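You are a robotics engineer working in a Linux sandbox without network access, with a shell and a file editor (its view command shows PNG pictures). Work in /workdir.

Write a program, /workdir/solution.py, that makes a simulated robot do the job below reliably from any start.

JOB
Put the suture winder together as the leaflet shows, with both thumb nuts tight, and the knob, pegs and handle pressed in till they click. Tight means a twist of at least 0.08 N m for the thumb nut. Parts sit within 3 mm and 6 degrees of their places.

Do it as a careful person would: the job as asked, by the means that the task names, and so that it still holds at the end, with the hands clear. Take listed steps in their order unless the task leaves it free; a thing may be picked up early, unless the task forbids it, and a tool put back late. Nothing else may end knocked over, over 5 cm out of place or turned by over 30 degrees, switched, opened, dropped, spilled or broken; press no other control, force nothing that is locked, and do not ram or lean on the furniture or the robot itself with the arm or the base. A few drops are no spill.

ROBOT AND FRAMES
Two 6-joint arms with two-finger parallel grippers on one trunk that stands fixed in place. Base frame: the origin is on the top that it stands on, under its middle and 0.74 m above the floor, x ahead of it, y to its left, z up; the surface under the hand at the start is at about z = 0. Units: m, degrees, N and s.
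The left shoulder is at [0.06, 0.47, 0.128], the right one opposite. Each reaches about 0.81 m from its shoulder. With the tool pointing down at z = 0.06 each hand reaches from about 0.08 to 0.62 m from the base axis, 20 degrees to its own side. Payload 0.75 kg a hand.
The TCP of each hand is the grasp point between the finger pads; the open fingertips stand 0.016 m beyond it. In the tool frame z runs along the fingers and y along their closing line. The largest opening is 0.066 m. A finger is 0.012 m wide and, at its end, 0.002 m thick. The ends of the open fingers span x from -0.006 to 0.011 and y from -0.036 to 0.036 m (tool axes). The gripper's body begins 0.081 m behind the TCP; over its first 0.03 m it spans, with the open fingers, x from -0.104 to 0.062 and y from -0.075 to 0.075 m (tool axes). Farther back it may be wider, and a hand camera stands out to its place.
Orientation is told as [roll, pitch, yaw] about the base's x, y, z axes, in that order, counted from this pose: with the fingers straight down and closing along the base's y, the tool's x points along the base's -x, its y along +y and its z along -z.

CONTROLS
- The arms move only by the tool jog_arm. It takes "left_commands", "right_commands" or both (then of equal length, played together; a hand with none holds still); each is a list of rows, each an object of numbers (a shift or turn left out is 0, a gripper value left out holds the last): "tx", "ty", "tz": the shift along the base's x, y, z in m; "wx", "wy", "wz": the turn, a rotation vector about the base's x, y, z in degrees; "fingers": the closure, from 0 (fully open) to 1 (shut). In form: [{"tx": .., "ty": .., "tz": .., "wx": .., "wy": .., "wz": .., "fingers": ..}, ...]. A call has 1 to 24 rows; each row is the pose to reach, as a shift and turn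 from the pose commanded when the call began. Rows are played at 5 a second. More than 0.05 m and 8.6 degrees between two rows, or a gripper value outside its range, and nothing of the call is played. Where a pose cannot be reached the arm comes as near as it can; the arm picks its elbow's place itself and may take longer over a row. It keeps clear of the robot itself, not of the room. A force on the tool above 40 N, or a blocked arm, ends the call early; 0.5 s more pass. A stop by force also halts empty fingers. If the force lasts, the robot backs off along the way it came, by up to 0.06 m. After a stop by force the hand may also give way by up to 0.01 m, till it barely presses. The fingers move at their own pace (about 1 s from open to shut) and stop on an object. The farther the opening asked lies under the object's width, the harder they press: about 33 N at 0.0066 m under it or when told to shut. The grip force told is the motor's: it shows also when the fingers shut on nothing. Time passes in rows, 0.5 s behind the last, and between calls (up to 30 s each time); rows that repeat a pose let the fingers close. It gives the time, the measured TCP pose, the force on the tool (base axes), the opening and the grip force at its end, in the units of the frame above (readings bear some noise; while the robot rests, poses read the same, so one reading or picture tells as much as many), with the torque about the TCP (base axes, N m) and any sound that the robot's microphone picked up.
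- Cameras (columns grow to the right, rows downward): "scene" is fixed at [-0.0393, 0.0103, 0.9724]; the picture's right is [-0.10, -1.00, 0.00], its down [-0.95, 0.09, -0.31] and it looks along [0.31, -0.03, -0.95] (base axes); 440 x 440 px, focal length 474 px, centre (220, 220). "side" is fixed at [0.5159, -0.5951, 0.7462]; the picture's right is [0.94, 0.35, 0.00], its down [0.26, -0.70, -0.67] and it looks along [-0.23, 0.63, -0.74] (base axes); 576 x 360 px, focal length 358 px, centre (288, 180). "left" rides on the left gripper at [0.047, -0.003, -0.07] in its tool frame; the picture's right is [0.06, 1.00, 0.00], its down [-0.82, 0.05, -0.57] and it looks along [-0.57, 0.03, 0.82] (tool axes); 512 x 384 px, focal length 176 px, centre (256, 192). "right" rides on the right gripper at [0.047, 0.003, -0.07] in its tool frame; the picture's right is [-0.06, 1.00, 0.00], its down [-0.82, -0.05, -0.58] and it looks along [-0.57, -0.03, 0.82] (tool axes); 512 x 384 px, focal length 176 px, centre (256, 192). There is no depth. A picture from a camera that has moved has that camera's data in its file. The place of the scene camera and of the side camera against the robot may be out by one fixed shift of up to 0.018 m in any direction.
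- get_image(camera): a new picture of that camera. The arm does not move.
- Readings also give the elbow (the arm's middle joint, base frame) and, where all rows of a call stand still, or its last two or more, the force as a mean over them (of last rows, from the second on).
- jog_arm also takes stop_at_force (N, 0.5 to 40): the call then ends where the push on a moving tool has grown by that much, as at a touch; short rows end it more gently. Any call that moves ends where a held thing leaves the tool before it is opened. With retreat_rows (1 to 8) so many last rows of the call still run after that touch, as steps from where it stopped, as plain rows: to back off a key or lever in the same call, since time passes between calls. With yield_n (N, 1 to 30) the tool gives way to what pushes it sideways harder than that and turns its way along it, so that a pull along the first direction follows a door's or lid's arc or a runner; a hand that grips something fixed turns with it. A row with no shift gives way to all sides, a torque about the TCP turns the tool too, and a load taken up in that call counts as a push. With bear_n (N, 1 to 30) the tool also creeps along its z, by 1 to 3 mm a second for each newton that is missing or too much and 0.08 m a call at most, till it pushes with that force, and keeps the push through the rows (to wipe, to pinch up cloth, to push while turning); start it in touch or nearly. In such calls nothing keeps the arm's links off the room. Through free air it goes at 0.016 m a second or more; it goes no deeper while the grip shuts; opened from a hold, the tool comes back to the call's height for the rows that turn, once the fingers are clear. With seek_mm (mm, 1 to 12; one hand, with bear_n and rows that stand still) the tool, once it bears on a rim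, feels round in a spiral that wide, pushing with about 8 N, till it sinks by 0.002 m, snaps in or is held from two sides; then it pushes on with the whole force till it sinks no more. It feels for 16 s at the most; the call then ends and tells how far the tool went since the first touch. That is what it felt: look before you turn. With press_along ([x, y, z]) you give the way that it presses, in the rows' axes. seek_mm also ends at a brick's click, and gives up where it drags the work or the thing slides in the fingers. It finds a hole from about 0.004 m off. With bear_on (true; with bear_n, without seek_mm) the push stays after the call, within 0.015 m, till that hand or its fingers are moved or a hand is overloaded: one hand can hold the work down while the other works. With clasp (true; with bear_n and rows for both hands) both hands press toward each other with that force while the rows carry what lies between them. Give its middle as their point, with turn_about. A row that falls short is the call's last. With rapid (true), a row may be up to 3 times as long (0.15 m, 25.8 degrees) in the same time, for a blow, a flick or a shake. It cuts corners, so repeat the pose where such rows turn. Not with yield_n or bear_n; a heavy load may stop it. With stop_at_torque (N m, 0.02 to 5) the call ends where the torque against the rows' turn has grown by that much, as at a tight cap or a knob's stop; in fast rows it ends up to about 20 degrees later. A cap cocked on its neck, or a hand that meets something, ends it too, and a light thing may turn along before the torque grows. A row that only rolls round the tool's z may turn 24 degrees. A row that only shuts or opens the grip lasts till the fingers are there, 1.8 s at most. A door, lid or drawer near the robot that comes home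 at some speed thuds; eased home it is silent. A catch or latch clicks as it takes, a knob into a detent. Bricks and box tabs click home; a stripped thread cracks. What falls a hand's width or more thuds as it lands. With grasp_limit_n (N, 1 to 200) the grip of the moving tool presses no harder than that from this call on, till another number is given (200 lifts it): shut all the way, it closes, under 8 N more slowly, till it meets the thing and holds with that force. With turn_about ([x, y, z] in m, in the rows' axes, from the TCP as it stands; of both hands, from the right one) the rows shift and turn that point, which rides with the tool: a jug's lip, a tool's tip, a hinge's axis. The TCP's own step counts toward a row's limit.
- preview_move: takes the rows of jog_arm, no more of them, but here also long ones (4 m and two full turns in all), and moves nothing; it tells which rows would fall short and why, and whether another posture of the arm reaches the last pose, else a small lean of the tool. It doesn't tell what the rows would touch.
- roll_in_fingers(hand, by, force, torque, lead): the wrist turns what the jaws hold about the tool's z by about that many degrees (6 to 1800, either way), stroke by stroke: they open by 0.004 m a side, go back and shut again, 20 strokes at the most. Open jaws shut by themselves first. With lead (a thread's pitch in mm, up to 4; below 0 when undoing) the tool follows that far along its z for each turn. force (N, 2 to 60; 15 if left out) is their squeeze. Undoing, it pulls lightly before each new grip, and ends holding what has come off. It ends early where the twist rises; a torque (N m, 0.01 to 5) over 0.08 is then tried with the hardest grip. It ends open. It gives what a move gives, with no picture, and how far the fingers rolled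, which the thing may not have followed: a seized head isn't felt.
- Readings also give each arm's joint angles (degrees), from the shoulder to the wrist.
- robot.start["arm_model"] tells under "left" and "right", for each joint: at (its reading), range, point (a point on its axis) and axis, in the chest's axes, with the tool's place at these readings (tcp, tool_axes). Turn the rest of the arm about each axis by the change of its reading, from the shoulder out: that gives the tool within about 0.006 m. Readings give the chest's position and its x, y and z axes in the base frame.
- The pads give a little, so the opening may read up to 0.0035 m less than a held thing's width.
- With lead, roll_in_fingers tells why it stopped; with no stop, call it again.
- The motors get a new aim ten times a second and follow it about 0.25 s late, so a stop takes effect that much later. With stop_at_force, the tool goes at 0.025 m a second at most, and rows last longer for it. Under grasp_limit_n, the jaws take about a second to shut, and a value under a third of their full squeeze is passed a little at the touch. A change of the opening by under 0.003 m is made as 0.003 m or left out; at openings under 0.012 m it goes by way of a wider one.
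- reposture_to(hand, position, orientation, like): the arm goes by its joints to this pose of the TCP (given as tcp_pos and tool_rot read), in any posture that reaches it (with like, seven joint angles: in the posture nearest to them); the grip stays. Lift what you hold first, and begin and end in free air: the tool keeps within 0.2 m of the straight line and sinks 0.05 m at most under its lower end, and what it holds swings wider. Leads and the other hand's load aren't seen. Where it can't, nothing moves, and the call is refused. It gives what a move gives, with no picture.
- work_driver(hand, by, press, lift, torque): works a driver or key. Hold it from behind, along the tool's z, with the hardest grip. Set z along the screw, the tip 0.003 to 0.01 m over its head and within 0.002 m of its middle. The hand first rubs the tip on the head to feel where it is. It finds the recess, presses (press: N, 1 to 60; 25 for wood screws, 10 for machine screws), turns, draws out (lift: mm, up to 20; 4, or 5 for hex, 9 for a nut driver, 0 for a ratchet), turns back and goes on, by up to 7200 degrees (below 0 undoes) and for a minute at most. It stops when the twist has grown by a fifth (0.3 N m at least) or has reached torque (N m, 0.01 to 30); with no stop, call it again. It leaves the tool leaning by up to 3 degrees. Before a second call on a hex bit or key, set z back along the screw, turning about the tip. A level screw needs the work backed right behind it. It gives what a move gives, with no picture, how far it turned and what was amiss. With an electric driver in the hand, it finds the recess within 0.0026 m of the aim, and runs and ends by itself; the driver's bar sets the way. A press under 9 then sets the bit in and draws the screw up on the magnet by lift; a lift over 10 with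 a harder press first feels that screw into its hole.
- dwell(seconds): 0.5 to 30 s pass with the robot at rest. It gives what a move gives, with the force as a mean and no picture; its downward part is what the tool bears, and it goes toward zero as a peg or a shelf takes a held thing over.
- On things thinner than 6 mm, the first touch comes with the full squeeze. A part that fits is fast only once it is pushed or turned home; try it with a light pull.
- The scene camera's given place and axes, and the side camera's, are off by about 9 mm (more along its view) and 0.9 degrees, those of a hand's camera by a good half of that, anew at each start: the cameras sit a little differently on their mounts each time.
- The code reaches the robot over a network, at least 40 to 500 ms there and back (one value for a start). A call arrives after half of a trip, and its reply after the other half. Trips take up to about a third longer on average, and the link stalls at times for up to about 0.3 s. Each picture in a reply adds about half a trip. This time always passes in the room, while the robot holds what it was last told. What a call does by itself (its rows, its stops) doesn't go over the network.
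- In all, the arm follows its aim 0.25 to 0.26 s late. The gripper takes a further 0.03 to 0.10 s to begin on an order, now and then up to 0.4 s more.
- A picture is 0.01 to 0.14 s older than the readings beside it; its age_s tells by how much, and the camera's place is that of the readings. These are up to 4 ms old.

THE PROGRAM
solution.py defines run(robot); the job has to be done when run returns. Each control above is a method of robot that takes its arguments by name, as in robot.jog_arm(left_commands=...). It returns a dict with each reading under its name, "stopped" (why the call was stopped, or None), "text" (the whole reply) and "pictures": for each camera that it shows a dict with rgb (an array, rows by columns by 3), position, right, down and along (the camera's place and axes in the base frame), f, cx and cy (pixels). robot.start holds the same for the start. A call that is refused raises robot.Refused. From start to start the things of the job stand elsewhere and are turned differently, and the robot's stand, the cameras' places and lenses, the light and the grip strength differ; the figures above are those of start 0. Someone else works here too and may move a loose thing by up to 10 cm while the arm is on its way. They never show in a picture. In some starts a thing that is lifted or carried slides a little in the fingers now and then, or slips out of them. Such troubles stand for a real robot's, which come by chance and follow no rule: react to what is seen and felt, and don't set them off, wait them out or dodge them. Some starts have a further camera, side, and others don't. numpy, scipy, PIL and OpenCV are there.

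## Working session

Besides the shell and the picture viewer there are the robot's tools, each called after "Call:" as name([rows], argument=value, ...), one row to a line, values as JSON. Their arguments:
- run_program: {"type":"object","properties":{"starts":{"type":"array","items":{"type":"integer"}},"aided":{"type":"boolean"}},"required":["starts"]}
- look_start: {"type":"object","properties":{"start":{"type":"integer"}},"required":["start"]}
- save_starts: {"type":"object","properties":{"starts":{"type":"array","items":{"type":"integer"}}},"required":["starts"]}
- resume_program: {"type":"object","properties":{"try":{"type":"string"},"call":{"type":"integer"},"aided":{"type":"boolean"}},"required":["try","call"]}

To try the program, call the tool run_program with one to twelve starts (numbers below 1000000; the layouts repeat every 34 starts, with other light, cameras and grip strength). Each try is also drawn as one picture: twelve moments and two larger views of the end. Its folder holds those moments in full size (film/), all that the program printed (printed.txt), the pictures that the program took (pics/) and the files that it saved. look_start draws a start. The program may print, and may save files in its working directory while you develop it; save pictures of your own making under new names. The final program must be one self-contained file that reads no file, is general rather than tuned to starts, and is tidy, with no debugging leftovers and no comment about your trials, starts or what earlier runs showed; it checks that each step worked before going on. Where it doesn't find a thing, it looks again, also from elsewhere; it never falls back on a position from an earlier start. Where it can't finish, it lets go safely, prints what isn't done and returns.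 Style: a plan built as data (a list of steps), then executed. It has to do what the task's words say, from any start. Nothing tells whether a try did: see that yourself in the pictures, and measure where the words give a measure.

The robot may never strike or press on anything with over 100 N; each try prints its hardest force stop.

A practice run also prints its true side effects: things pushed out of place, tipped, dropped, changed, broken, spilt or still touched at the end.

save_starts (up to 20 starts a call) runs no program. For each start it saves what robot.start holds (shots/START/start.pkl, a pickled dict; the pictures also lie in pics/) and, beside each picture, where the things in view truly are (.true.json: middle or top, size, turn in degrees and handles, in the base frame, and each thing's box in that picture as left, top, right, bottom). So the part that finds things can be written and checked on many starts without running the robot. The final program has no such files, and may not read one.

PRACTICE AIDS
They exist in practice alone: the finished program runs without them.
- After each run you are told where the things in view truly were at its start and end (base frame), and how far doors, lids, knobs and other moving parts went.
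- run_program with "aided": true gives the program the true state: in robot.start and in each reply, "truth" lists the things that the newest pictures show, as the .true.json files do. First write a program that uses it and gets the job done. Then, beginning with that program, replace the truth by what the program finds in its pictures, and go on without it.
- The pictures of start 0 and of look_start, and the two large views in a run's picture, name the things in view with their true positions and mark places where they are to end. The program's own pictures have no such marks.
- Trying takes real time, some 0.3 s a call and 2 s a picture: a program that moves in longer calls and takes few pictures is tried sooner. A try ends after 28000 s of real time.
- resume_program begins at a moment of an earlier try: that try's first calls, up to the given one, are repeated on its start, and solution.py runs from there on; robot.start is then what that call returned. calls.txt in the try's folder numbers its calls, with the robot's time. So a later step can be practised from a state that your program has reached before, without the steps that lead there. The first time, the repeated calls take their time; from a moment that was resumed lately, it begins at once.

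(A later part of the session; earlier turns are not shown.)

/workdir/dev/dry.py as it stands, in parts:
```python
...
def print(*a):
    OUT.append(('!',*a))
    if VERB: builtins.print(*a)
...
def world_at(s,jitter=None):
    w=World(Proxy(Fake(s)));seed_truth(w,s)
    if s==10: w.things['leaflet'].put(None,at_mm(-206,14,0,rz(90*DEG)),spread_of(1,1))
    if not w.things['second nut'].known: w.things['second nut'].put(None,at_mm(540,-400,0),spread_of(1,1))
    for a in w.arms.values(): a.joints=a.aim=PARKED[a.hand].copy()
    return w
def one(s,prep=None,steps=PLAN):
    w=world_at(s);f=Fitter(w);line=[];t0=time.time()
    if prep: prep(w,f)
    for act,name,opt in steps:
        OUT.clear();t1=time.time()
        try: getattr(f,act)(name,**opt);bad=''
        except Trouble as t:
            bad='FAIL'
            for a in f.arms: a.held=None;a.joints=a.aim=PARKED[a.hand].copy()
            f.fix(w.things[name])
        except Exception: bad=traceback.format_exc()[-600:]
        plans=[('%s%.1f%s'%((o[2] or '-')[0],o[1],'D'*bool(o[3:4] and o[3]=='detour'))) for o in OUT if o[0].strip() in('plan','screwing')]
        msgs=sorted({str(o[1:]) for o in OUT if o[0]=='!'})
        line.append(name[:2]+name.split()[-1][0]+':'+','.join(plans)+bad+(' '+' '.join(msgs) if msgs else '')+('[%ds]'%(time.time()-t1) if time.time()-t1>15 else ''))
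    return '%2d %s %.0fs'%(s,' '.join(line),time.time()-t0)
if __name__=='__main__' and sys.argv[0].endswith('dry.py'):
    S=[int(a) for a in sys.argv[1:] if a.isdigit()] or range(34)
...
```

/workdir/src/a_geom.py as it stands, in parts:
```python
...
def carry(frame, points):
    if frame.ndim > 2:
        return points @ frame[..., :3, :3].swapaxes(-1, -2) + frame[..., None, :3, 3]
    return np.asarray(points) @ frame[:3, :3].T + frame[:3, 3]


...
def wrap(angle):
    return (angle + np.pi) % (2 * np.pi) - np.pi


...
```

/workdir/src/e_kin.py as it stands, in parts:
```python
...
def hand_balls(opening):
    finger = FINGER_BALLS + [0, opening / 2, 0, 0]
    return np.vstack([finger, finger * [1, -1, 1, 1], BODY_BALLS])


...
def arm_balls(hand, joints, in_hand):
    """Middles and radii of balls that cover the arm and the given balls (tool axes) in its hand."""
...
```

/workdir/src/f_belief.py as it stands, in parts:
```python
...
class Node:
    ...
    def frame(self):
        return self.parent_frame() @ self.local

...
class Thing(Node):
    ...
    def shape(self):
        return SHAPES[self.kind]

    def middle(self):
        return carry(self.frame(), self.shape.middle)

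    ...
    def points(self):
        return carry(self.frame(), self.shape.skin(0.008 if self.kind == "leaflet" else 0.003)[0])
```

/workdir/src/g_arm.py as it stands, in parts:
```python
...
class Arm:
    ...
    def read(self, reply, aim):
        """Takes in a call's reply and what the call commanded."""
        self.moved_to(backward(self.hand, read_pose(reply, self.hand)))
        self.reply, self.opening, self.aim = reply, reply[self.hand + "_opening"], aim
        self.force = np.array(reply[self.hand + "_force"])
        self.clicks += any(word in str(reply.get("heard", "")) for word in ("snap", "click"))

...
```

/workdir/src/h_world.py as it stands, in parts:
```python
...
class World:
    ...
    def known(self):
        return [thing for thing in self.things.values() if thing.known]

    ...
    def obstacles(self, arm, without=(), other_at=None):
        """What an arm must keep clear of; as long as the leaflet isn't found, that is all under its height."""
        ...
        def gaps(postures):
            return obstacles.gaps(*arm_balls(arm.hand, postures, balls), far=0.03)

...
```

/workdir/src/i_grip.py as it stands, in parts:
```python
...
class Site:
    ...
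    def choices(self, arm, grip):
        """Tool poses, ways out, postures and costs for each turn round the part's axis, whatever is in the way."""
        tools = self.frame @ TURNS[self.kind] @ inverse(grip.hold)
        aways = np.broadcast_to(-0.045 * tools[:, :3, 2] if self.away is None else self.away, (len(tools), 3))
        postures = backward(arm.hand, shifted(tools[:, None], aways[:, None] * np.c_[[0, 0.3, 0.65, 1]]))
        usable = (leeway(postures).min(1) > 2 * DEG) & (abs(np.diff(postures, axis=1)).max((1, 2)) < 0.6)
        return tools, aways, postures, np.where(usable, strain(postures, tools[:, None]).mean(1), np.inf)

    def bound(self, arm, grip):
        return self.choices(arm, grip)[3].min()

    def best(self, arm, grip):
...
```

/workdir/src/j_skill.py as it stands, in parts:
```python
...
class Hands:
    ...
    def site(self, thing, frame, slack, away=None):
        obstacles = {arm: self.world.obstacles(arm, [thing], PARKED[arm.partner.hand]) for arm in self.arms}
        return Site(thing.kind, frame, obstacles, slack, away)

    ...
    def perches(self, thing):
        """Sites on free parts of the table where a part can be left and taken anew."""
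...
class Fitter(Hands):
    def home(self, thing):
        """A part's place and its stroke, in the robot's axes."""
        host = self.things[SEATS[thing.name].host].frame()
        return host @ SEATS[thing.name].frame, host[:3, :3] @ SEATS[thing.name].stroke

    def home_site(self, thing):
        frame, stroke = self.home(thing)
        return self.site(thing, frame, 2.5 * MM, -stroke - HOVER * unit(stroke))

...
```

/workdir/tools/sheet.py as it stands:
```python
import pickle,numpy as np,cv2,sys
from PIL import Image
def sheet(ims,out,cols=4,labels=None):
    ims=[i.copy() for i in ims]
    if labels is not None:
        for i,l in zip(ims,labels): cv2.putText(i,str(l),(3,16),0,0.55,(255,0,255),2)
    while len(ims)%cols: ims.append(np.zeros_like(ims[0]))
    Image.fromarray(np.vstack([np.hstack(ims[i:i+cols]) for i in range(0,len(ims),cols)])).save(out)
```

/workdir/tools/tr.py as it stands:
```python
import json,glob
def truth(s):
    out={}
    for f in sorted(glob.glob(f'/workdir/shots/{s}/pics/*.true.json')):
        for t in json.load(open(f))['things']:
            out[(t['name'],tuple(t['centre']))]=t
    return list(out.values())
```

```bash
cd /workdir; sed -i 's/^TRIES=3/TRIES=3;World.shares=0/; s/bad=traceback.format_exc()\[-600:\]/bad="EXC "+traceback.format_exc()[-160:].replace("\\n"," ");line.append(bad);break/' dev/dry.py; export OMP_NUM_THREADS=1 OPENBLAS_NUM_THREADS=1; timeout 575 python3 dev/dry.py > tmp/dry.txt; cut -c1-420 tmp/dry.txt | head -40
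```

```text
 0 rer:l0.3 axa:l1.8 knk:l4.4D,r1.2 ror:l0.6 wiw:r0.3 crw:r0.5 fin:r0.9 fin:l0.5 sen:r0.4 sen:r0.5 hah:r6.5D,r2.7 fip:r0.6 sep:r0.3 25s
 1 rer:l0.3 axa:l1.5 knk:l4.8D,r2.0 ror:l0.4 wiw:r0.3 crw:r0.2 fin:r0.7 fin:r0.6 sen:r0.6 sen:r0.5 hah:r2.9 fip:r0.3 sep:r0.4 14s
 2 rer:l0.2 axa:l1.8 knk:r3.1 ror:l1.0 wiw:r0.2 crw:r0.2 fin:r0.9 fin:r0.5 sen:r0.6 sen:r0.5 hah:r2.3 fip:r0.3 sep:r0.3 7s
 3 rer:l0.2 axa:l1.3 knk:l4.5D,r1.4 ror:l0.9 wiw:r0.2 crw:r0.2 fin:r0.9 fin:r0.6 sen:r0.4 sen:r0.5 hah:r2.2 fip:r0.4 sep:r0.3 12s
 4 rer:l0.5 axa:l1.4 knk:l4.8D,r1.6 ror:l0.6 wiw:r0.2 crw:r0.2 fin:r0.9 fin:r0.6 sen:r0.5 sen:r0.5 hah:-inf,-inf,-infFAIL ('Mishap with the handle: no hand can take the handle where it lies.',) fip:r0.5 sep:r0.3 15s
 5 rer:l4.3D,r1.5 axa:l5.6D,r0.7 knk:l1.7 ror:r1.3 wiw:r0.4 crw:r0.4 fin:r0.7 fin:l0.6 sen:r1.7 sen:l0.5 hah:r6.8D,l2.9 fip:r0.3 sep:r0.4 25s
 6 rer:l0.3 axa:l1.4 knk:l4.6D,r1.4 ror:l0.5 wiw:r0.8 crw:r0.4 fin:r0.5 fin:r0.5 sen:r0.4 sen:r0.5 hah:-inf,-inf,-infFAIL ('Mishap with the handle: no hand can take the handle where it lies.',) fip:r0.3 sep:r0.3 15s
 7 rer:l0.5 axa:l6.0D,r0.8 knk:l1.2 ror:l1.2 wiw:r0.4 crw:r0.2 fin:r0.6 fin:l0.5 sen:r0.4 sen:l0.6 hah:r8.5D,l4.6[25s] fip:r0.4 sep:r0.4 36s
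 8 rer:l0.4 axa:l1.4 knk:r2.3 ror:r1.0 wiw:r0.2 crw:r0.2 fin:r0.4 fin:r0.5 sen:r0.4 sen:r0.5 hah:r6.0D,r2.3[16s] fip:r0.3 sep:r0.4 23s
 9 rer:l0.3 axa:l1.4 knk:l1.9 ror:l0.6 wiw:r0.3 crw:r0.5 fin:r0.5 fin:r0.6 sen:r0.9 sen:l1.5 hah:r2.9 fip:r0.4 sep:r0.4 9s
10 rer:r1.2FAIL ('Mishap with the reel: there is no free way for the right arm.',) ('Mishap with the reel: there is no place to put the reel down.',) axa:-inf,-inf,-infFAIL ('Mishap with the axle: no hand can take the axle where it lies.',) knk:r1.7 ror:r0.9 wiw:l1.2 crw:l1.4 ('Skipping a view: there is no free way for the left arm.',) fin:l0.6 fin:r0.5 sen:l1.1,l1.1,l1.1FAIL ('Mishap with the second nut: there is no
11 rer:l0.2 axa:l3.6,l2.5FAIL ('Mishap with the axle: there is no free way for the left arm.',) knk:l5.3D,r1.8 ror:r0.4 wiw:r0.4 crw:r1.1 fin:r0.6 fin:l0.6 sen:r1.5 sen:l0.5 hah:l2.6 fip:r0.7 sep:r0.4 17s
12 rer:l0.9 axa:l4.1D,r0.6 knk:l1.8 ror:r1.4 wiw:r3.1D,l0.4 crw:r2.9D,l0.2 fin:l1.4 fin:l0.8 sen:l1.7 sen:l0.5 hah:l2.3 fip:l1.1 sep:r1.9 16s
13 rer:l0.5 axa:l1.7 knk:r2.1 ror:l0.5 wiw:r0.2 crw:r0.2 fin:r0.9 fin:r0.6 sen:r0.4 sen:r0.5 hah:r2.1 fip:r0.3 sep:r0.4 8s
14 rer:l0.7 axa:l5.5D,r2.0 knk:l1.5 ror:l1.7 wiw:r0.2 crw:r0.9 fin:r0.4 fin:r0.5 sen:r0.6 sen:r0.7 hah:r3.1 fip:r0.3 sep:r0.3 20s
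15 rer:l1.0 axa:-inf,-inf,-infFAIL ('Mishap with the axle: no hand can take the axle where it lies.',) knk:l1.4 ror:l0.8 wiw:r0.6 crw:r0.4 fin:r1.1 fin:l0.5 sen:r0.7 sen:l0.5 hah:r3.0 fip:r0.8 sep:r1.2 13s
16 rer:l0.2 axa:l1.7 knk:l5.0D,r1.7 ror:l0.8 wiw:r0.3 crw:r1.0 fin:r0.5 fin:r0.5 sen:r0.5 sen:r0.5 hah:r6.0D,r2.3 fip:r0.5 sep:r0.6 30s
17 rer:l0.3 axa:l6.9D,r3.2 knk:l1.3 ror:r0.8 wiw:r0.2 crw:r0.8 fin:r0.4 fin:r0.5 sen:r0.7 sen:r0.7 hah:-inf,-inf,-infFAIL ('Mishap with the handle: no hand can take the handle where it lies.',) fip:r0.3 sep:r0.4 18s
18 rer:l0.3 axa:l1.3 knk:l4.7D,r1.6 ror:r1.3 wiw:r0.4 crw:r0.3 fin:r0.7 fin:r0.8 sen:r0.5 sen:r0.6 hah:r3.7 fip:r0.9 sep:r0.4 16s
19 rer:l0.2 axa:l1.5 knk:l4.7D,r1.5 ror:l0.5 wiw:r0.2 crw:r0.2 fin:r0.7 fin:r0.6 sen:r1.1 sen:r0.5 hah:-inf,-inf,-infFAIL ('Mishap with the handle: no hand can take the handle where it lies.',) fip:r0.3 sep:r0.4 16s
20 rer:l0.5 axa:l3.0 knk:l1.8 ror:l0.4 wiw:r0.2 crw:r0.2 fin:r1.0 fin:r0.5 sen:r0.4 sen:r0.6 hah:-inf,-inf,-infFAIL ('Mishap with the handle: no hand can take the handle where it lies.',) fip:r0.3 sep:r0.3 10s
21 rer:l0.3 axa:l1.5 knk:r3.2 ror:l0.8 wiw:r0.4 crw:r0.2 fin:l0.8 fin:r0.6 sen:r0.5 sen:r0.6 hah:r2.2 fip:r0.5 sep:r0.3 8s
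22 rer:l0.3 axa:l1.5 knk:l4.5D,r1.4 ror:l0.5 wiw:r0.2 crw:r0.2 fin:r0.5 fin:r0.6 sen:r0.6 sen:r0.5 hah:r5.9D,r2.2[21s] fip:r0.3 sep:r0.4 34s
23 rer:l1.1 axa:l4.2D,r0.6 knk:l2.0 ror:r0.9 wiw:r1.6 crw:r3.1D,l0.2 fin:r1.9 fin:-inf,-inf,-inf,-infFAIL ('Mishap with the first nut: no hand has room to turn the first nut.',) sen:l0.5 sen:l0.6 hah:r6.1D,l2.3[20s] fip:r1.3 sep:r2.0 34s
24 rer:l0.2 axa:l1.7 knk:l4.8D,r1.6 ror:l0.4 wiw:r0.2 crw:r0.6 fin:r0.9 fin:l0.6 sen:r0.8 sen:r0.5 hah:r2.7 fip:r0.5 sep:r0.4 15s
25 rer:l1.1 axa:l4.5D,r0.8 knk:l1.8 ror:l1.0 wiw:r0.4 crw:r0.6 fin:l0.5 fin:l0.5 sen:r1.0 sen:l0.5 hah:r6.5D,l2.5[17s] fip:r0.9 sep:r0.3 29s
26 rer:l3.0D,r0.3 axa:l4.1D,r0.7 knk:l2.0 ror:r0.5 wiw:r0.5 crw:r1.0 fin:r0.9 fin:-inf,-inf,-inf,-infFAIL ('Mishap with the first nut: no hand has room to turn the first nut.',) sen:r1.4 sen:l0.8 hah:l2.2 fip:r1.4 sep:r0.6 13s
27 rer:l0.3 axa:l1.3 knk:l4.7D,r1.6 ror:l0.6 wiw:r0.3 crw:r0.2 fin:r0.8 fin:r0.6 sen:r0.7 sen:r0.5 hah:r5.9D,r2.2[21s] fip:r0.4 sep:r0.3 38s
28 rer:l0.3 axa:l1.4 knk:l4.8D,r1.6 ror:l0.4 wiw:r0.2 crw:r1.1 fin:r0.6 fin:r0.6 sen:r0.5 sen:r0.6 hah:r2.2 fip:r0.4 sep:r0.3 15s
29 rer:l3.3D,r0.6 axa:l4.1D,r0.7 knk:l1.7 ror:l1.4 wiw:r0.3 crw:r0.4 fin:r0.5 fin:l0.6 sen:r0.7 sen:l0.5 hah:r8.0D,l2.4 fip:r0.3 sep:r0.6 28s
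30 rer:l0.5 axa:l1.3 knk:l4.8D,r1.6 ror:l0.5 wiw:r0.2 crw:r0.6 fin:r0.7 fin:r0.6 sen:r0.5 sen:r0.6 hah:r7.3D,r2.7[23s] fip:r0.3 sep:r0.4 40s
31 rer:l0.3 axa:l1.9 knk:l1.7 ror:l0.5 wiw:r0.5 crw:r0.3 fin:r1.2 fin:l0.5 sen:r0.7 sen:l0.6 hah:r7.0D,l3.9[30s] fip:r0.6 sep:r1.2 39s
32 rer:l0.3 axa:l1.3 knk:l4.8D,r1.6 ror:l0.4 wiw:r0.2 crw:r0.3 fin:r0.5 fin:r0.6 sen:r0.4 sen:r0.5 hah:r5.9D,r2.2[18s] fip:r0.4 sep:r0.3 32s
33 rer:l0.3 axa:l1.6 knk:l4.4D,r1.3 ror:l0.8 wiw:r0.2 crw:r0.2 fin:r0.5 fin:r0.6 sen:r0.5 sen:r0.6 hah:r6.1D,r2.2[19s] fip:r0.4 sep:r0.3 32s
```

```bash
cd /workdir; cat > tmp/d1.py <<'E'
import sys;sys.argv=['x']+sys.argv[1:]
exec(open('/workdir/dev/dry.py').read())
name=sys.argv[1].replace('_',' ')
for s in map(int,sys.argv[2:]):
    w=world_at(s);f=Fitter(w)
    for act,n,o in PLAN:
        if n==name: break
        f.fix(w.things[n])
    t=w.things[name];tg=f.home_site(t);src=f.site(t,t.frame(),7*MM)
    builtins.print(s,name,t.middle()/MM,'home',f.home(t)[0][:3,3]/MM)
    P=list(f.perches(t));builtins.print('  perches',sorted({tuple((carry(p.frame,t.shape.middle)[:2]/MM).round().astype(int).tolist()) for p in P}))
    for a in f.arms:
        builtins.print('  ',a.hand,'src',np.array([src.best(a,g).cost for g in GRIPS[t.kind]]),'bound',np.array([src.bound(a,g) for g in GRIPS[t.kind]]))
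        builtins.print('  ',a.hand,'tgt',np.array([tg.best(a,g).cost for g in GRIPS[t.kind]]))
E
python3 tmp/d1.py handle 4 6 17 19 20 2>&1 | cut -c1-220 | head -40; python3 tmp/d1.py axle 10 11 15 2>&1 | cut -c1-220 | head -30
```

```text
4 handle [ 247. -307.    8.] home [407.42 -92.52  21.  ]
  perches [(145, -85), (145, 95), (145, 185), (160, 5), (205, -145), (220, -55), (220, 125), (235, 35)]
   left src [inf inf inf inf inf inf inf inf] bound [inf inf inf inf inf inf inf inf]
   left tgt [ inf  inf  inf 2.25 1.89  inf  inf  inf]
   right src [inf inf inf inf inf inf inf inf] bound [0.4  1.99 2.61 3.15 3.24 2.7  2.09 0.57]
   right tgt [ inf  inf 2.91 2.06 1.95 3.07  inf  inf]
6 handle [ 204. -278.    8.] home [ 367.09 -118.27   21.  ]
  perches [(130, -190), (130, 80), (145, -100), (145, 170), (145, 260), (160, -10), (205, -160), (235, -235)]
   left src [inf inf inf inf inf inf inf inf] bound [inf inf inf inf inf inf inf inf]
   left tgt [ inf  inf 2.64 2.16 1.85 2.41 2.77  inf]
   right src [inf inf inf inf inf inf inf inf] bound [0.45 2.02 2.62 3.14 3.23 2.7  2.12 0.61]
   right tgt [ inf  inf 1.21 0.92 0.92 1.15 1.46  inf]
17 handle [ 537. -283.    8.] home [378.16  -8.13  21.  ]
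  perches [(145, -325), (145, -235), (145, 125), (145, 215), (145, 305), (220, -190), (220, 80), (370, -205)]
   left src [inf inf inf inf inf inf inf inf] bound [inf inf inf inf inf inf inf inf]
   left tgt [ inf  inf 1.31 1.03 1.02 1.25 1.55  inf]
   right src [inf inf inf inf inf inf inf inf] bound [0.22 2.75  inf  inf  inf  inf 1.61 0.14]
   right tgt [ inf  inf  inf 2.38 1.75 1.96 2.21  inf]
19 handle [ 632. -266.    8.] home [ 296.33 -102.67   21.  ]
  perches [(130, -85), (145, -190), (145, 5), (145, 95), (145, 245), (175, -265), (175, 170), (445, -190)]
   left src [inf inf inf inf inf inf inf inf] bound [inf inf inf inf inf inf inf inf]
   left tgt [ inf  inf 2.2  2.02 2.06 2.14 2.39  inf]
   right src [inf inf inf inf inf inf inf inf] bound [0.24 0.56 0.75 0.97 0.97 0.75 0.56 0.24]
   right tgt [ inf  inf 1.41 1.12 1.11 1.34 1.65  inf]
20 handle [ 548. -267.    8.] home [156.17 -69.48  21.  ]
  perches [(130, 95), (145, -325), (190, -250), (235, 110), (430, -160), (430, 80), (430, 170), (445, -10)]
   left src [inf inf inf inf inf inf inf inf] bound [inf inf inf inf inf inf inf inf]
   left tgt [ inf  inf  inf 1.86 1.08 1.93  inf  inf]
   right src [inf inf inf inf inf inf inf inf] bound [0.87  inf  inf  inf  inf  inf  inf 0.28]
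   right tgt [ inf  inf 3.18 2.05 1.43 1.69  inf  inf]
10 axle [  86. -255.   22.] home [286.3   71.85  67.  ]
  perches [(100, -370), (115, 35), (130, -70), (175, -295), (190, 215), (205, -220)]
   left src [inf inf inf inf inf inf inf inf] bound [inf inf inf inf inf inf inf inf]
   left tgt [0.65 0.77 1.08 1.47 1.5  1.1  0.8  0.6 ]
   right src [inf inf inf inf inf inf inf inf] bound [1.74 2.4  3.11 3.81 3.9  3.2  2.49 1.81]
   right tgt [inf inf inf inf inf inf inf inf]
11 axle [300. 302.  22.] home [211.15  67.31  67.  ]
  perches [(100, 170), (115, -115), (145, 320), (160, 230), (205, -115), (235, -235), (340, -85), (475, -40)]
   left src [1.18 1.6  2.08 2.69  inf 2.1  1.63 1.21] bound [0.4  0.63 0.95 1.31 1.32 0.96 0.64 0.41]
   left tgt [2.62  inf  inf  inf  inf  inf  inf 2.36]
   right src [inf inf inf inf inf inf inf inf] bound [inf inf inf inf inf inf inf inf]
   right tgt [inf inf inf inf inf inf inf inf]
15 axle [369. 329.  22.] home [401.3   -6.02  67.  ]
  perches [(130, -355), (130, 95), (145, 200), (160, 335), (175, -250), (205, -325), (205, 260), (235, -130)]
   left src [0.82 1.04 1.88  inf  inf 2.9  1.04 0.81] bound [0.24 0.41 0.65 0.95 0.95 0.65 0.41 0.24]
   left tgt [inf inf inf inf inf inf inf inf]
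   right src [inf inf inf inf inf inf inf inf] bound [inf inf inf inf inf inf inf inf]
   right tgt [inf inf inf inf inf inf inf inf]
```

```bash
cd /workdir; cat > tmp/d2.py <<'E'
import sys;sys.argv=['x']+sys.argv[1:]
exec(open('/workdir/dev/dry.py').read())
def why(site,arm,grip,w,n=4):
    tools,aways,postures,costs=site.choices(arm,grip);balls,ob=hand_balls(grip.width+2*site.slack),site.obstacles[arm];out=[]
    for k in np.argsort(costs)[:n]:
        if np.isinf(costs[k]): break
        m,r=arm_balls(arm.hand,postures[k],balls);fi=r<.011
        far=ob.gaps(m[:,~fi],r[~fi]);shut=carry(tools[k],hand_balls(grip.width)[fi[:len(balls)],:3])
        near=ob.gaps(np.stack([shut,*m[:2,fi]]),r[fi])
        j=far.argmin();best=(9,)
        for t in w.known():
            if t.kind==site.kind: continue
            d=cKDTree(t.points()).query(m[j])[0]-r
            if d.min()<best[0]: best=(d.min(),t.name,d.argmin()-len(FINGER_BALLS)*2)
        out.append('c%.1f tilt%.0f far%s near%s tipz%.1f %s%.0f#%d'%(costs[k],np.arccos(-tools[k][2,2])/DEG,(far/MM).round().astype(int),(near/MM).round(1),(m[0,fi,2]-r[fi]).min()/MM,best[1],best[0]/MM,best[2]))
    return out
if __name__=='__main__':
  name=sys.argv[1].replace('_',' ');which=sys.argv[2]
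  for s in map(int,sys.argv[3:]):
    w=world_at(s);f=Fitter(w)
    for act,n,o in PLAN:
        if n==name: break
        f.fix(w.things[n])
    t=w.things[name];site=f.home_site(t) if which=='tgt' else f.site(t,t.frame(),7*MM)
    builtins.print(s,name)
    for a in f.arms:
        for i in (0,-1):
            for l in why(site,a,GRIPS[t.kind][i],w,2): builtins.print('  ',a.hand,i,l)
E
python3 tmp/d2.py handle src 4 6 17 19 20 2>&1 | cut -c1-220 | head -40; python3 tmp/d2.py axle src 10 | cut -c1-200 | head;  python3 tmp/d2.py axle tgt 15 11| cut -c1-200 | head -20
```

```text
4 handle
   right 0 c0.4 tilt5 far[ 20  20  20 -11] near[ 2.5  2.5 15.9] tipz2.5 second peg40#-25
   right 0 c0.4 tilt11 far[ 20  20  20 -11] near[ 0.9 -0.4 12.9] tipz-0.4 second peg49#-25
   right -1 c0.6 tilt21 far[20 20 20 20] near[-0.6 -3.   9.7] tipz-3.0 block34#-298
   right -1 c0.6 tilt21 far[ 5 13 20 20] near[-0.6 -3.   9.7] tipz-3.0 second peg3#91
6 handle
   right 0 c0.5 tilt5 far[ 20  20 -18 -59] near[ 2.5  2.5 15.9] tipz2.5 second peg111#-25
   right 0 c0.5 tilt11 far[ 20  20   3 -41] near[ 0.9 -0.4 12.9] tipz-0.4 second peg125#-25
   right -1 c0.6 tilt21 far[20 20 20 20] near[-0.6 -3.   9.7] tipz-3.0 block114#-296
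   right -1 c0.6 tilt21 far[20 20 20 20] near[-0.6 -3.   9.7] tipz-3.0 block63#47
17 handle
   right 0 c0.2 tilt5 far[ -7  -9  -9 -11] near[ 2.5  2.5 15.9] tipz2.5 leaflet-11#88
   right 0 c0.3 tilt11 far[-14 -14 -14 -14] near[ 0.9 -0.4 12.3] tipz-0.4 leaflet-14#90
   right -1 c0.1 tilt11 far[-17 -18 -19 -18] near[ 0.9 -0.4  8.6] tipz-0.4 leaflet-19#54
   right -1 c0.2 tilt5 far[-18 -18 -17 -17] near[ 2.5  2.5 13.7] tipz2.5 leaflet-19#69
19 handle
   right 0 c0.2 tilt21 far[-12  -2   2   6] near[-0.6 -3.   9.7] tipz-3.0 leaflet-12#91
   right 0 c0.4 tilt11 far[-12 -11  -3  -8] near[ 0.9 -0.4 12.9] tipz-0.4 leaflet-12#91
   right -1 c0.2 tilt21 far[-3 -4 -4  2] near[-0.6 -3.   9.7] tipz-3.0 leaflet-4#0
   right -1 c0.4 tilt11 far[-14  -9  -9 -14] near[ 0.9 -0.4 12.9] tipz-0.4 leaflet-14#77
20 handle
   right 0 c0.9 tilt21 far[-12 -12 -12 -13] near[-0.6 -3.  -1. ] tipz-3.0 leaflet-13#91
   right 0 c1.1 tilt40 far[11 20 20 20] near[-2.6 -7.1  3.2] tipz-7.1 leaflet26#-88
   right -1 c0.3 tilt5 far[ -9  -9  -9 -11] near[2.5 2.2 1.1] tipz2.5 leaflet-11#63
   right -1 c0.3 tilt11 far[ 3  5 10 14] near[ 0.9 -0.4  9.6] tipz-0.4 leaflet2#-263
10 axle
   right 0 c1.7 tilt53 far[10 18 20 20] near[ 0.  -0.4  3.1] tipz4.0 rest-0#-77
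   right 0 c1.8 tilt44 far[20 20 20 20] near[0.  0.5 6.1] tipz6.2 rest0#-86
   right -1 c1.8 tilt53 far[-17 -12  -7  -3] near[ 0.1 -0.2  3.2] tipz4.0 rest-0#-455
   right -1 c1.9 tilt44 far[-21 -19 -19 -17] near[0.2 0.4 6.1] tipz6.3 rest0#-415
15 axle
   right 0 c1.1 tilt44 far[14 20 11 -8] near[ 3.5  3.6 20. ] tipz54.1 leaflet-8#91
   right 0 c2.1 tilt71 far[ 11  20   1 -12] near[ 3.4  3.4 20. ] tipz43.7 leaflet-13#89
   right -1 c1.0 tilt44 far[  4 -12 -17 -17] near[ 3.9  3.8 20. ] tipz54.2 leaflet-17#68
   right -1 c1.1 tilt53 far[  1 -14 -18 -18] near[ 3.8  3.8 20. ] tipz52.5 leaflet-18#67
11 axle
   left 0 c0.2 tilt20 far[ -2 -21 -42 -56] near[ 3.5  3.6 20. ] tipz64.0 base64#-407
   left 0 c0.2 tilt22 far[ 13  -2 -16 -27] near[ 3.5  3.6 20. ] tipz61.2 base61#-407
   left -1 c0.2 tilt20 far[-36 -44 -46 -56] near[ 3.9  3.8 20. ] tipz64.0 base64#-88
   left -1 c0.2 tilt22 far[-23 -32 -33 -31] near[ 3.8  3.8 20. ] tipz61.2 base47#-94
   right 0 c0.2 tilt22 far[ -3 -23 -46 -69] near[ 3.5  3.6 20. ] tipz61.2 base62#-169
   right 0 c0.2 tilt20 far[-10 -28 -49 -69] near[ 3.5  3.6 20. ] tipz64.0 base64#-407
   right -1 c0.2 tilt22 far[-41 -57 -57 -75] near[ 3.9  3.9 20. ] tipz61.2 base62#-326
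   right -1 c0.2 tilt20 far[-36 -44 -54 -72] near[ 3.9  3.8 20. ] tipz64.0 base64#-88
```

```bash
cd /workdir; awk '/== mount axle/,/== mount roller/' runs/029_start9/dev.txt | cut -c1-230 | head -150
```

```text
== mount axle call 86 shot 25 t 180 real 118
find axle 1 [(1.38,[352,351,21]),(1.36,[352,351,21]),(1.11,[350,350,18])]
   seated? [-28.15 273.56] 101.16
   plan 1.55 left 
   reach ((0.59), (0.7)) ['rest']
   reach ((0.79), (0.82)) ['rest']
   closed 22.4 32.6
   in hand 0.96 [-2.26 -0.23  1.16  0.15  0.26 -0.28] ['rest']
   in hand 0.84 [-2.51 -0.14  1.75  0.11  0.48 -0.22] ['base']
   in hand 0.85 [-2.23 -0.25  1.12  0.17  1.76 -0.39] ['base']
   feed short 53.0 off 0.8 F [-4.  7.  0.] op 22.4 
   feed short 49.8 off 1.7 F [-3. 10. -2.] op 22.4 
   feed short 46.3 off 1.9 F [-2.  9. -2.] op 22.4 
   feed short 44.5 off 2.0 F [-4. 10. -4.] op 22.4 
   feed short 43.9 off 1.8 F [-5. 11. -3.] op 22.4 
   feed short 38.8 off 1.8 F [-2.  7. -2.] op 22.4 
   feed short 35.7 off 2.1 F [-4.  9. -3.] op 22.4 
   feed short 32.9 off 1.9 F [-3. 10. -3.] op 22.4 
   feed short 30.4 off 2.2 F [-4.  9. -4.] op 22.4 
   feed short 27.1 off 2.2 F [-4. 10. -5.] op 22.4 
   feed short 23.8 off 1.1 F [-3.  5. -3.] op 22.4 
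   feed short 20.6 off 1.2 F [-5. 14. -0.] op 22.4 
   feed short 20.4 off 1.8 F [-7. 15. -0.] op 22.4 
   >> time: 233.1 | the left tool went since the first touch: [0.0178, -0.0036, -0.0015] | stopped in row 2 (left hand): it sank and bears again, or is held from two sides; the commanded pose is now the measured one
   seek short 2.9 off 5.0 F [ 1. -2. -1.] op 22.2 
Mishap with the axle: the axle sticks.
   in hand ((0.75), (0.75)) [-2.42 -0.22  1.29  0.15  0.67 -0.34] ['base']
   in hand 0.81 [-2.58 -0.33  1.12  0.17  1.11 -0.53] ['base']
   feed short 54.0 off 1.6 F [-3.  8.  0.] op 22.2 
   feed short 53.5 off 1.8 F [-5. 10. -2.] op 22.2 
   feed short 51.8 off 2.9 F [-5. 11. -3.] op 22.2 
   >> time: 269.8 | the left tool went since the first touch: [0.0034, 0.0014, -0.0015]
   seek short 0.5 off 7.2 F [ 2. -1.  1.] op 22.4 
Mishap with the axle: the axle sticks.
   put down 0.13
   in hand 0.91 [-2.46 -0.04 -2.16  0.34  3.82  0.04] ['rest']
find base 1 [(1.91,[306,25,40])]
  twins [1.6, 1.11]
find axle 1 [(1.39,[222,199,9]),(1.05,[220,199,9]),(0.72,[245,199,34])]
   seated? [100.12 137.02] 165.2
   plan 0.71 left 
   reach ((0.76), (0.79)) ['rest']
   reach 0.82 ['base', 'rest']
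   closed 22.4 33.2
   in hand 0.9 [ 0.29 -0.18  0.35  0.06 -0.07 -0.16] ['base', 'rest']
   in hand 0.83 [ 0.84 -0.02 -0.01 -0.01  0.37 -0.02] ['base']
   in hand 0.84 [ 0.52  0.07  0.33 -0.04  0.4   0.15] ['base']
   feed short 51.5 off 1.0 F [-2.  9. -1.] op 22.4 
   feed short 47.5 off 1.2 F [-1. 10. -2.] op 22.4 
   feed short 43.7 off 1.3 F [-3. 10. -0.] op 22.4 
   feed short 40.2 off 1.0 F [-2.  9. -0.] op 22.4 
   feed short 36.2 off 1.1 F [-2.  9. -2.] op 22.4 
   feed short 31.3 off 1.4 F [-2. 10. -2.] op 22.4 
   feed short 27.9 off 1.4 F [-2. 10. -2.] op 22.4 
   feed short 23.4 off 1.2 F [-3. 10. -2.] op 22.4 
   feed short 19.0 off 1.2 F [-2. 10. -1.] op 22.4 
   feed short 15.6 off 1.9 F [-2. 12. -1.] op 22.4 
   feed short 11.8 off 1.4 F [-4. 11. -2.] op 22.4 
   feed short 7.6 off 1.3 F [-3.  9. -1.] op 22.4 
   feed short 3.9 off 1.5 F [-2.  8. -2.] op 22.4 
   feed short 1.9 off 1.7 F [-5. 11. -1.] op 22.4 
   feed short 1.8 off 2.0 F [-6. 14.  2.] op 22.4 
   seated? [-0.09  0.92] 1.88
   seated? [-0.09  0.92] 1.88
Done: mount the axle.
== mount knob call 174 shot 42 t 343 real 212
find knob 1 [(2.06,[328,279,21]),(2.0,[327,280,21])]
  twins [1.71, 1.78]
   bracing 2.91 right
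   plan 1.89 left 
   reach ((0.6), (0.57)) ['rest']
   reach ((0.6), (0.6)) ['rest']
   closed 22.7 33.3
   in hand ((0.61), (0.7)) [-1.34 -0.34  0.69  0.03 -2.17 -0.17] ['rest']
   reach 0.97 ['base', 'rest']
   reach 1.0 ['base', 'rest']
   closed 22.4 32.9
   in hand ((0.4), (0.33)) [-1.35 -0.35  0.68  0.03 -2.16 -0.17] ['base']
   in hand ((0.18), (0.28)) [-1.35 -0.35  0.68  0.03 -2.16 -0.17] ['base']
   feed short 13.8 off 1.1 F [12. -9. -3.] op 22.7 
   feed short 10.9 off 1.4 F [ 14. -10.  -2.] op 22.7 
   feed short 9.8 off 1.8 F [ 14. -12.  -4.] op 22.7 
   >> time: 391.2 | the left tool went since the first touch: [-0.0084, 0.0026, 0.0006] | stopped in row 2 (left hand): it sank and bears again, or is held from two sides; the commanded pose is now the measured one
   seek short -1.0 off 2.6 F [-3.  3. -2.] op 22.7 
   press 4 0 short -1.0 off 2.6 F [ 16. -12.  -4.] op 22.7 
   press 8 0 short -1.0 off 2.4 F [ 21. -14.  -4.] op 22.7 
   press 12 0 short -1.0 off 2.4 F [ 24. -13.  -5.] op 22.7 
   press 16 0 short -1.2 off 2.4 F [ 26. -14.  -9.] op 22.7 
   press 20 0 short -1.3 off 2.5 F [ 23.  -9. -11.] op 22.7 
   press 24 0 short -1.3 off 2.6 F [-4.  3. -3.] op 22.7 
find knob 1 [(1.76,[253,50,26]),(1.58,[254,49,26]),(1.34,[251,53,66])]
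   bracing 5.52 left
   plan inf None 
Mishap with the knob: no hand can take the knob where it lies.
find knob 1 [(1.74,[254,51,26]),(1.46,[254,51,26]),(1.3,[255,51,26])]
   bracing 5.52 left
   plan inf None 
Mishap with the knob: no hand can take the knob where it lies.
find knob 1 [(2.03,[253,52,26]),(1.1,[250,53,66]),(0.91,[255,53,67])]
   bracing 5.52 left
   plan inf None 
Mishap with the knob: no hand can take the knob where it lies.
Giving (dev goes on): the knob won't go into its place
Done: mount the knob.
== mount roller call 233 shot 54 t 458 real 280
```

```bash
cd /workdir; awk '/== mount first peg/,0' runs/029_start5/dev.txt | cut -c1-230 | head -90; cat dev/calls.py dev/cmp.py dev/show.py
```

```text
== mount first peg call 545 shot 108 t 895 real 527
   holes 0.0
find first peg 1 [(1.51,[445,-305,37]),(1.51,[445,-305,37]),(0.31,[452,-348,37])]
   plan 0.26 right 
   reach ((0.8), (0.75)) ['block']
   reach ((0.79), (0.79)) ['block']
   closed 5.5 32.8
   in hand ((0.5), (0.53)) [-0.2   0.23  0.57 -0.44 -0.59 -0.01] ['block']
   in hand ((0.28), (0.25)) [-0.2   0.23  0.57 -0.44 -0.59 -0.01] ['base', 'block']
   in hand ((0.3), (0.3)) [-0.21  0.22  0.57 -0.43 -0.59 -0.01] ['base', 'block']
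   feed short 10.1 off 1.9 F [0. 1. 8.] op 5.5 
   feed short 10.1 off 1.9 F [-0.  2. 12.] op 5.5 
   >> time: 941.2 | the right tool went since the first touch: [0.0056, -0.0075, -0.0099] | stopped in row 2 (right hand): it sank and bears again, or is held from two sides; the commanded pose is now the measured one
   seek short 0.5 off 8.5 F [-1. -2.  0.] op 5.5 
Mishap with the first peg: the first peg sticks.
   in hand ((0.23), (0.48)) [-0.21  0.22  0.57 -0.43 -0.59 -0.01] ['base', 'block']
   in hand ((0.3), (0.32)) [-0.21  0.22  0.57 -0.42 -0.6  -0.01] ['base', 'block']
   feed short 7.9 off 0.9 F [1. 3. 5.] op 5.5 
   feed short 3.4 off 0.9 F [ 2.  3. 11.] op 5.5 
   feed short 3.4 off 0.7 F [-2. -2.  7.] op 5.5 
   feed short 3.2 off 0.3 F [ 0.  3. 12.] op 5.5 
   press 4 3 short 3.2 off 0.2 F [-4. -8.  6.] op 5.5 
   press 8 3 short 3.1 off 0.2 F [ 4.  8. 16.] op 5.5 
   press 12 3 short 2.9 off 0.2 F [ 1. -2. 12.] op 5.5 
   press 16 3 short 2.3 off 0.8 F [ 4.  6. 16.] op 5.5 
   press 20 3 short 1.7 off 1.3 F [ 2.  3. 15.] op 5.5 
   press 24 3 short 0.3 off 2.2 F [ 4.  7. 18.] op 5.5 
   press 28 3 short -7.4 off 7.7 F [ 2. -4. 11.] op 5.9 
   press 32 3 short -9.8 off 8.4 F [ 5.  4. 22.] op 5.5 
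   press 36 3 short -9.9 off 8.3 F [ 4.  2. 22.] op 5.5 
   press 40 3 short -9.9 off 8.4 F [ 6.  5. 24.] op 5.5 
   press 44 3 short -9.9 off 8.4 F [ -2. -10.  19.] op 5.5 
   holes 9.0
find first peg 1 [(1.53,[304,-45,17]),(0.75,[298,-27,53]),(0.74,[298,-27,58])]
   plan inf None 
Mishap with the first peg: no hand can take the first peg where it lies.
   holes 0.0
find first peg 1 [(1.29,[301,-46,17]),(1.23,[300,-48,17]),(1.13,[-176,96,4])]
   plan inf None 
Mishap with the first peg: no hand can take the first peg where it lies.
Giving (dev goes on): the first peg won't go into its place
Done: mount the first peg.
== mount second peg call 622 shot 125 t 1031 real 601
   holes 0.0
find second peg 1 [(1.64,[428,-264,36]),(1.64,[428,-264,36]),(0.37,[459,-350,36])]
   plan 0.38 right 
   reach ((0.65), (0.68)) ['base', 'block']
   reach ((0.71), (0.74)) ['base', 'block']
   closed 5.5 32.5
   in hand ((0.62), (0.61)) [-0.73  0.05  1.34 -0.22 -0.29 -0.01] ['base', 'block']
   in hand ((0.49), (0.5)) [-0.73  0.06  1.34 -0.21 -0.29 -0.01] ['base', 'block']
   in hand ((0.41), (0.4)) [-0.73  0.06  1.34 -0.21 -0.29 -0.01] ['base', 'block']
   feed short 9.4 off 1.2 F [ 5. 12. 13.] op 5.5 
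   feed short 8.1 off 0.6 F [ -4. -11.   2.] op 5.7 
   feed short 5.8 off 0.4 F [3. 3. 9.] op 5.5 
   feed short 3.1 off 0.6 F [ 4.  8. 12.] op 5.5 
   feed short 3.0 off 0.6 F [ 3.  5. 11.] op 5.5 
   press 4 3 short 2.7 off 0.6 F [-3. -8.  7.] op 5.5 
   press 8 4 short -1.2 off 0.3 F [ 2.  7. 10.] op 5.5 
   in hand ((0.46), (0.49)) [-0.73  0.06  1.34 -0.21 -0.29 -0.01] ['base', 'block']
   square up -13.33
Done: mount the second peg.
calls 658 shots 135 real 632 cpu 76
# usage: calls.py run first last [hand]
exec(open('/workdir/dev/lib.py').read())
L=pickle.load(open(f'/workdir/runs/{sys.argv[1]}/log.pkl','rb'));a,b=int(sys.argv[2]),int(sys.argv[3])
for n,tag,k,args,o in L['calls']:
    if a<=n<=b:
        hs=[h for h in SIDES if h+'_commands' in args or args.get('hand')==h]
        if k=='get_image': print(n,'image',args['camera']);continue
        for h in hs:
            R=args.get(h+'_commands',[{}]);r=R[-1]
            print(n,k[:4],h[0],len(R),(np.array([r.get(x,0) for x in ROW_KEYS])/[MM,MM,MM,1,1,1]).round(1),r.get('fingers','') and round(r['fingers'],2),'->',(np.array(o[h+'_tcp_pos'])/MM).round(1),np.round(o[h+'_tool_rot'],0),'F',np.round(o[h+'_force'],0),'op%.1f'%(o[h+'_opening']/MM),'t%.0f'%o['time'],o.get('heard',''),(o['stopped'] or '')[:70])
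# usage: cmp.py run name first last : estimate (before the shot is used) minus truth, both relative to the base
exec(open('/workdir/dev/lib.py').read());exec(open('/workdir/dev/harness.py').read())
L=pickle.load(open(f'/workdir/runs/{sys.argv[1]}/log.pkl','rb'));name=sys.argv[2];C={c[0]:c for c in L['calls']}
for i in range(int(sys.argv[3]),min(int(sys.argv[4])+1,len(L['shots']))):
    e=L['shots'][i];w,sh=old_shot(e);t=w.things[name];TR=C[e[5]['n']][4].get('truth',[])
    T=[x for x in TR if KIND[x['name']]==t.kind];B=[x for x in TR if x['name']=='winder base']
    if not T: print(i,'not in view');continue
    x=min(T,key=lambda x:norm(np.array(x['centre'])-t.middle()))
    print(i,e[5]['n'],e[1][0],getattr(t.parent,'hand',None),'true',np.array(x['centre'])/MM,x['yaw'],'est-true',(t.middle()-x['centre'])/MM,'base est-true',B and (w.things['base'].middle()-B[0]['centre'])/MM,'axis',t.frame()[:3,2])
# usage: show.py run 'tag:thing:half:index,...' -> tmp/a.png
exec(open('/workdir/dev/lib.py').read());exec(open('/workdir/dev/harness.py').read())
L=pickle.load(open(f'/workdir/runs/{sys.argv[1]}/log.pkl','rb'));ims=[];lab=[];S=L['shots']
if len(sys.argv)<3: print([(i,e[0],e[1][0]) for i,e in enumerate(S)]);sys.exit()
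for spec in sys.argv[2].split(','):
    i,name,half,*raw=spec.split(':');half=int(half);w,sh=old_shot(S[int(i)]);t=w.things[name];r=w.outline_fit(sh,t)
    c=sh.picture.project(carry(inverse(sh.frame()),t.middle())).astype(int).clip(half,[512-half,384-half]) if half<192 else np.array([256,192]);z=int(np.ceil(180/half))
    B=w.bodies(sh);im=draw(sh.picture,B,z,(c[0]-half,c[1]-half,c[0]+half,c[1]+half),[(SHAPES['table'],None)] if raw==['r'] else B if raw==['a'] else [(t.shape,inverse(sh.frame())@t.frame())])
    ims.append(cv2.resize(im,(360,360),interpolation=cv2.INTER_AREA));lab.append(f'{i} {name} '+(f'{r.share:.2f} {r.points}' if r else 'none'))
sheet(ims,'/workdir/tmp/a.png',min(4,len(ims)),lab)
```

```bash
cd /workdir; python3 dev/show.py 029_start9 '42:knob:40:r,44:knob:70:r,45:knob:80:r,48:knob:80' && python3 - <<'E'
exec(open('/workdir/dev/lib.py').read())
o=[]
for s in range(34):
    T={t['name']:t for t in truth(s)}
    if 'axle knob' in T: o.append(int(wrap((T['axle knob']['yaw']-T['spool rest']['yaw'])*DEG)/DEG))
print(o)
E
```

```text
[-90, -90, -90, -90, -90, -90, -90, -90, -90, -90, -90, -90, -90, -90, -90, -90, -90, -90, -90, -90, -90, -90, -90, -90, -90, -90, -90, -90, -90, -90, -90, -90, -90, -90]
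```

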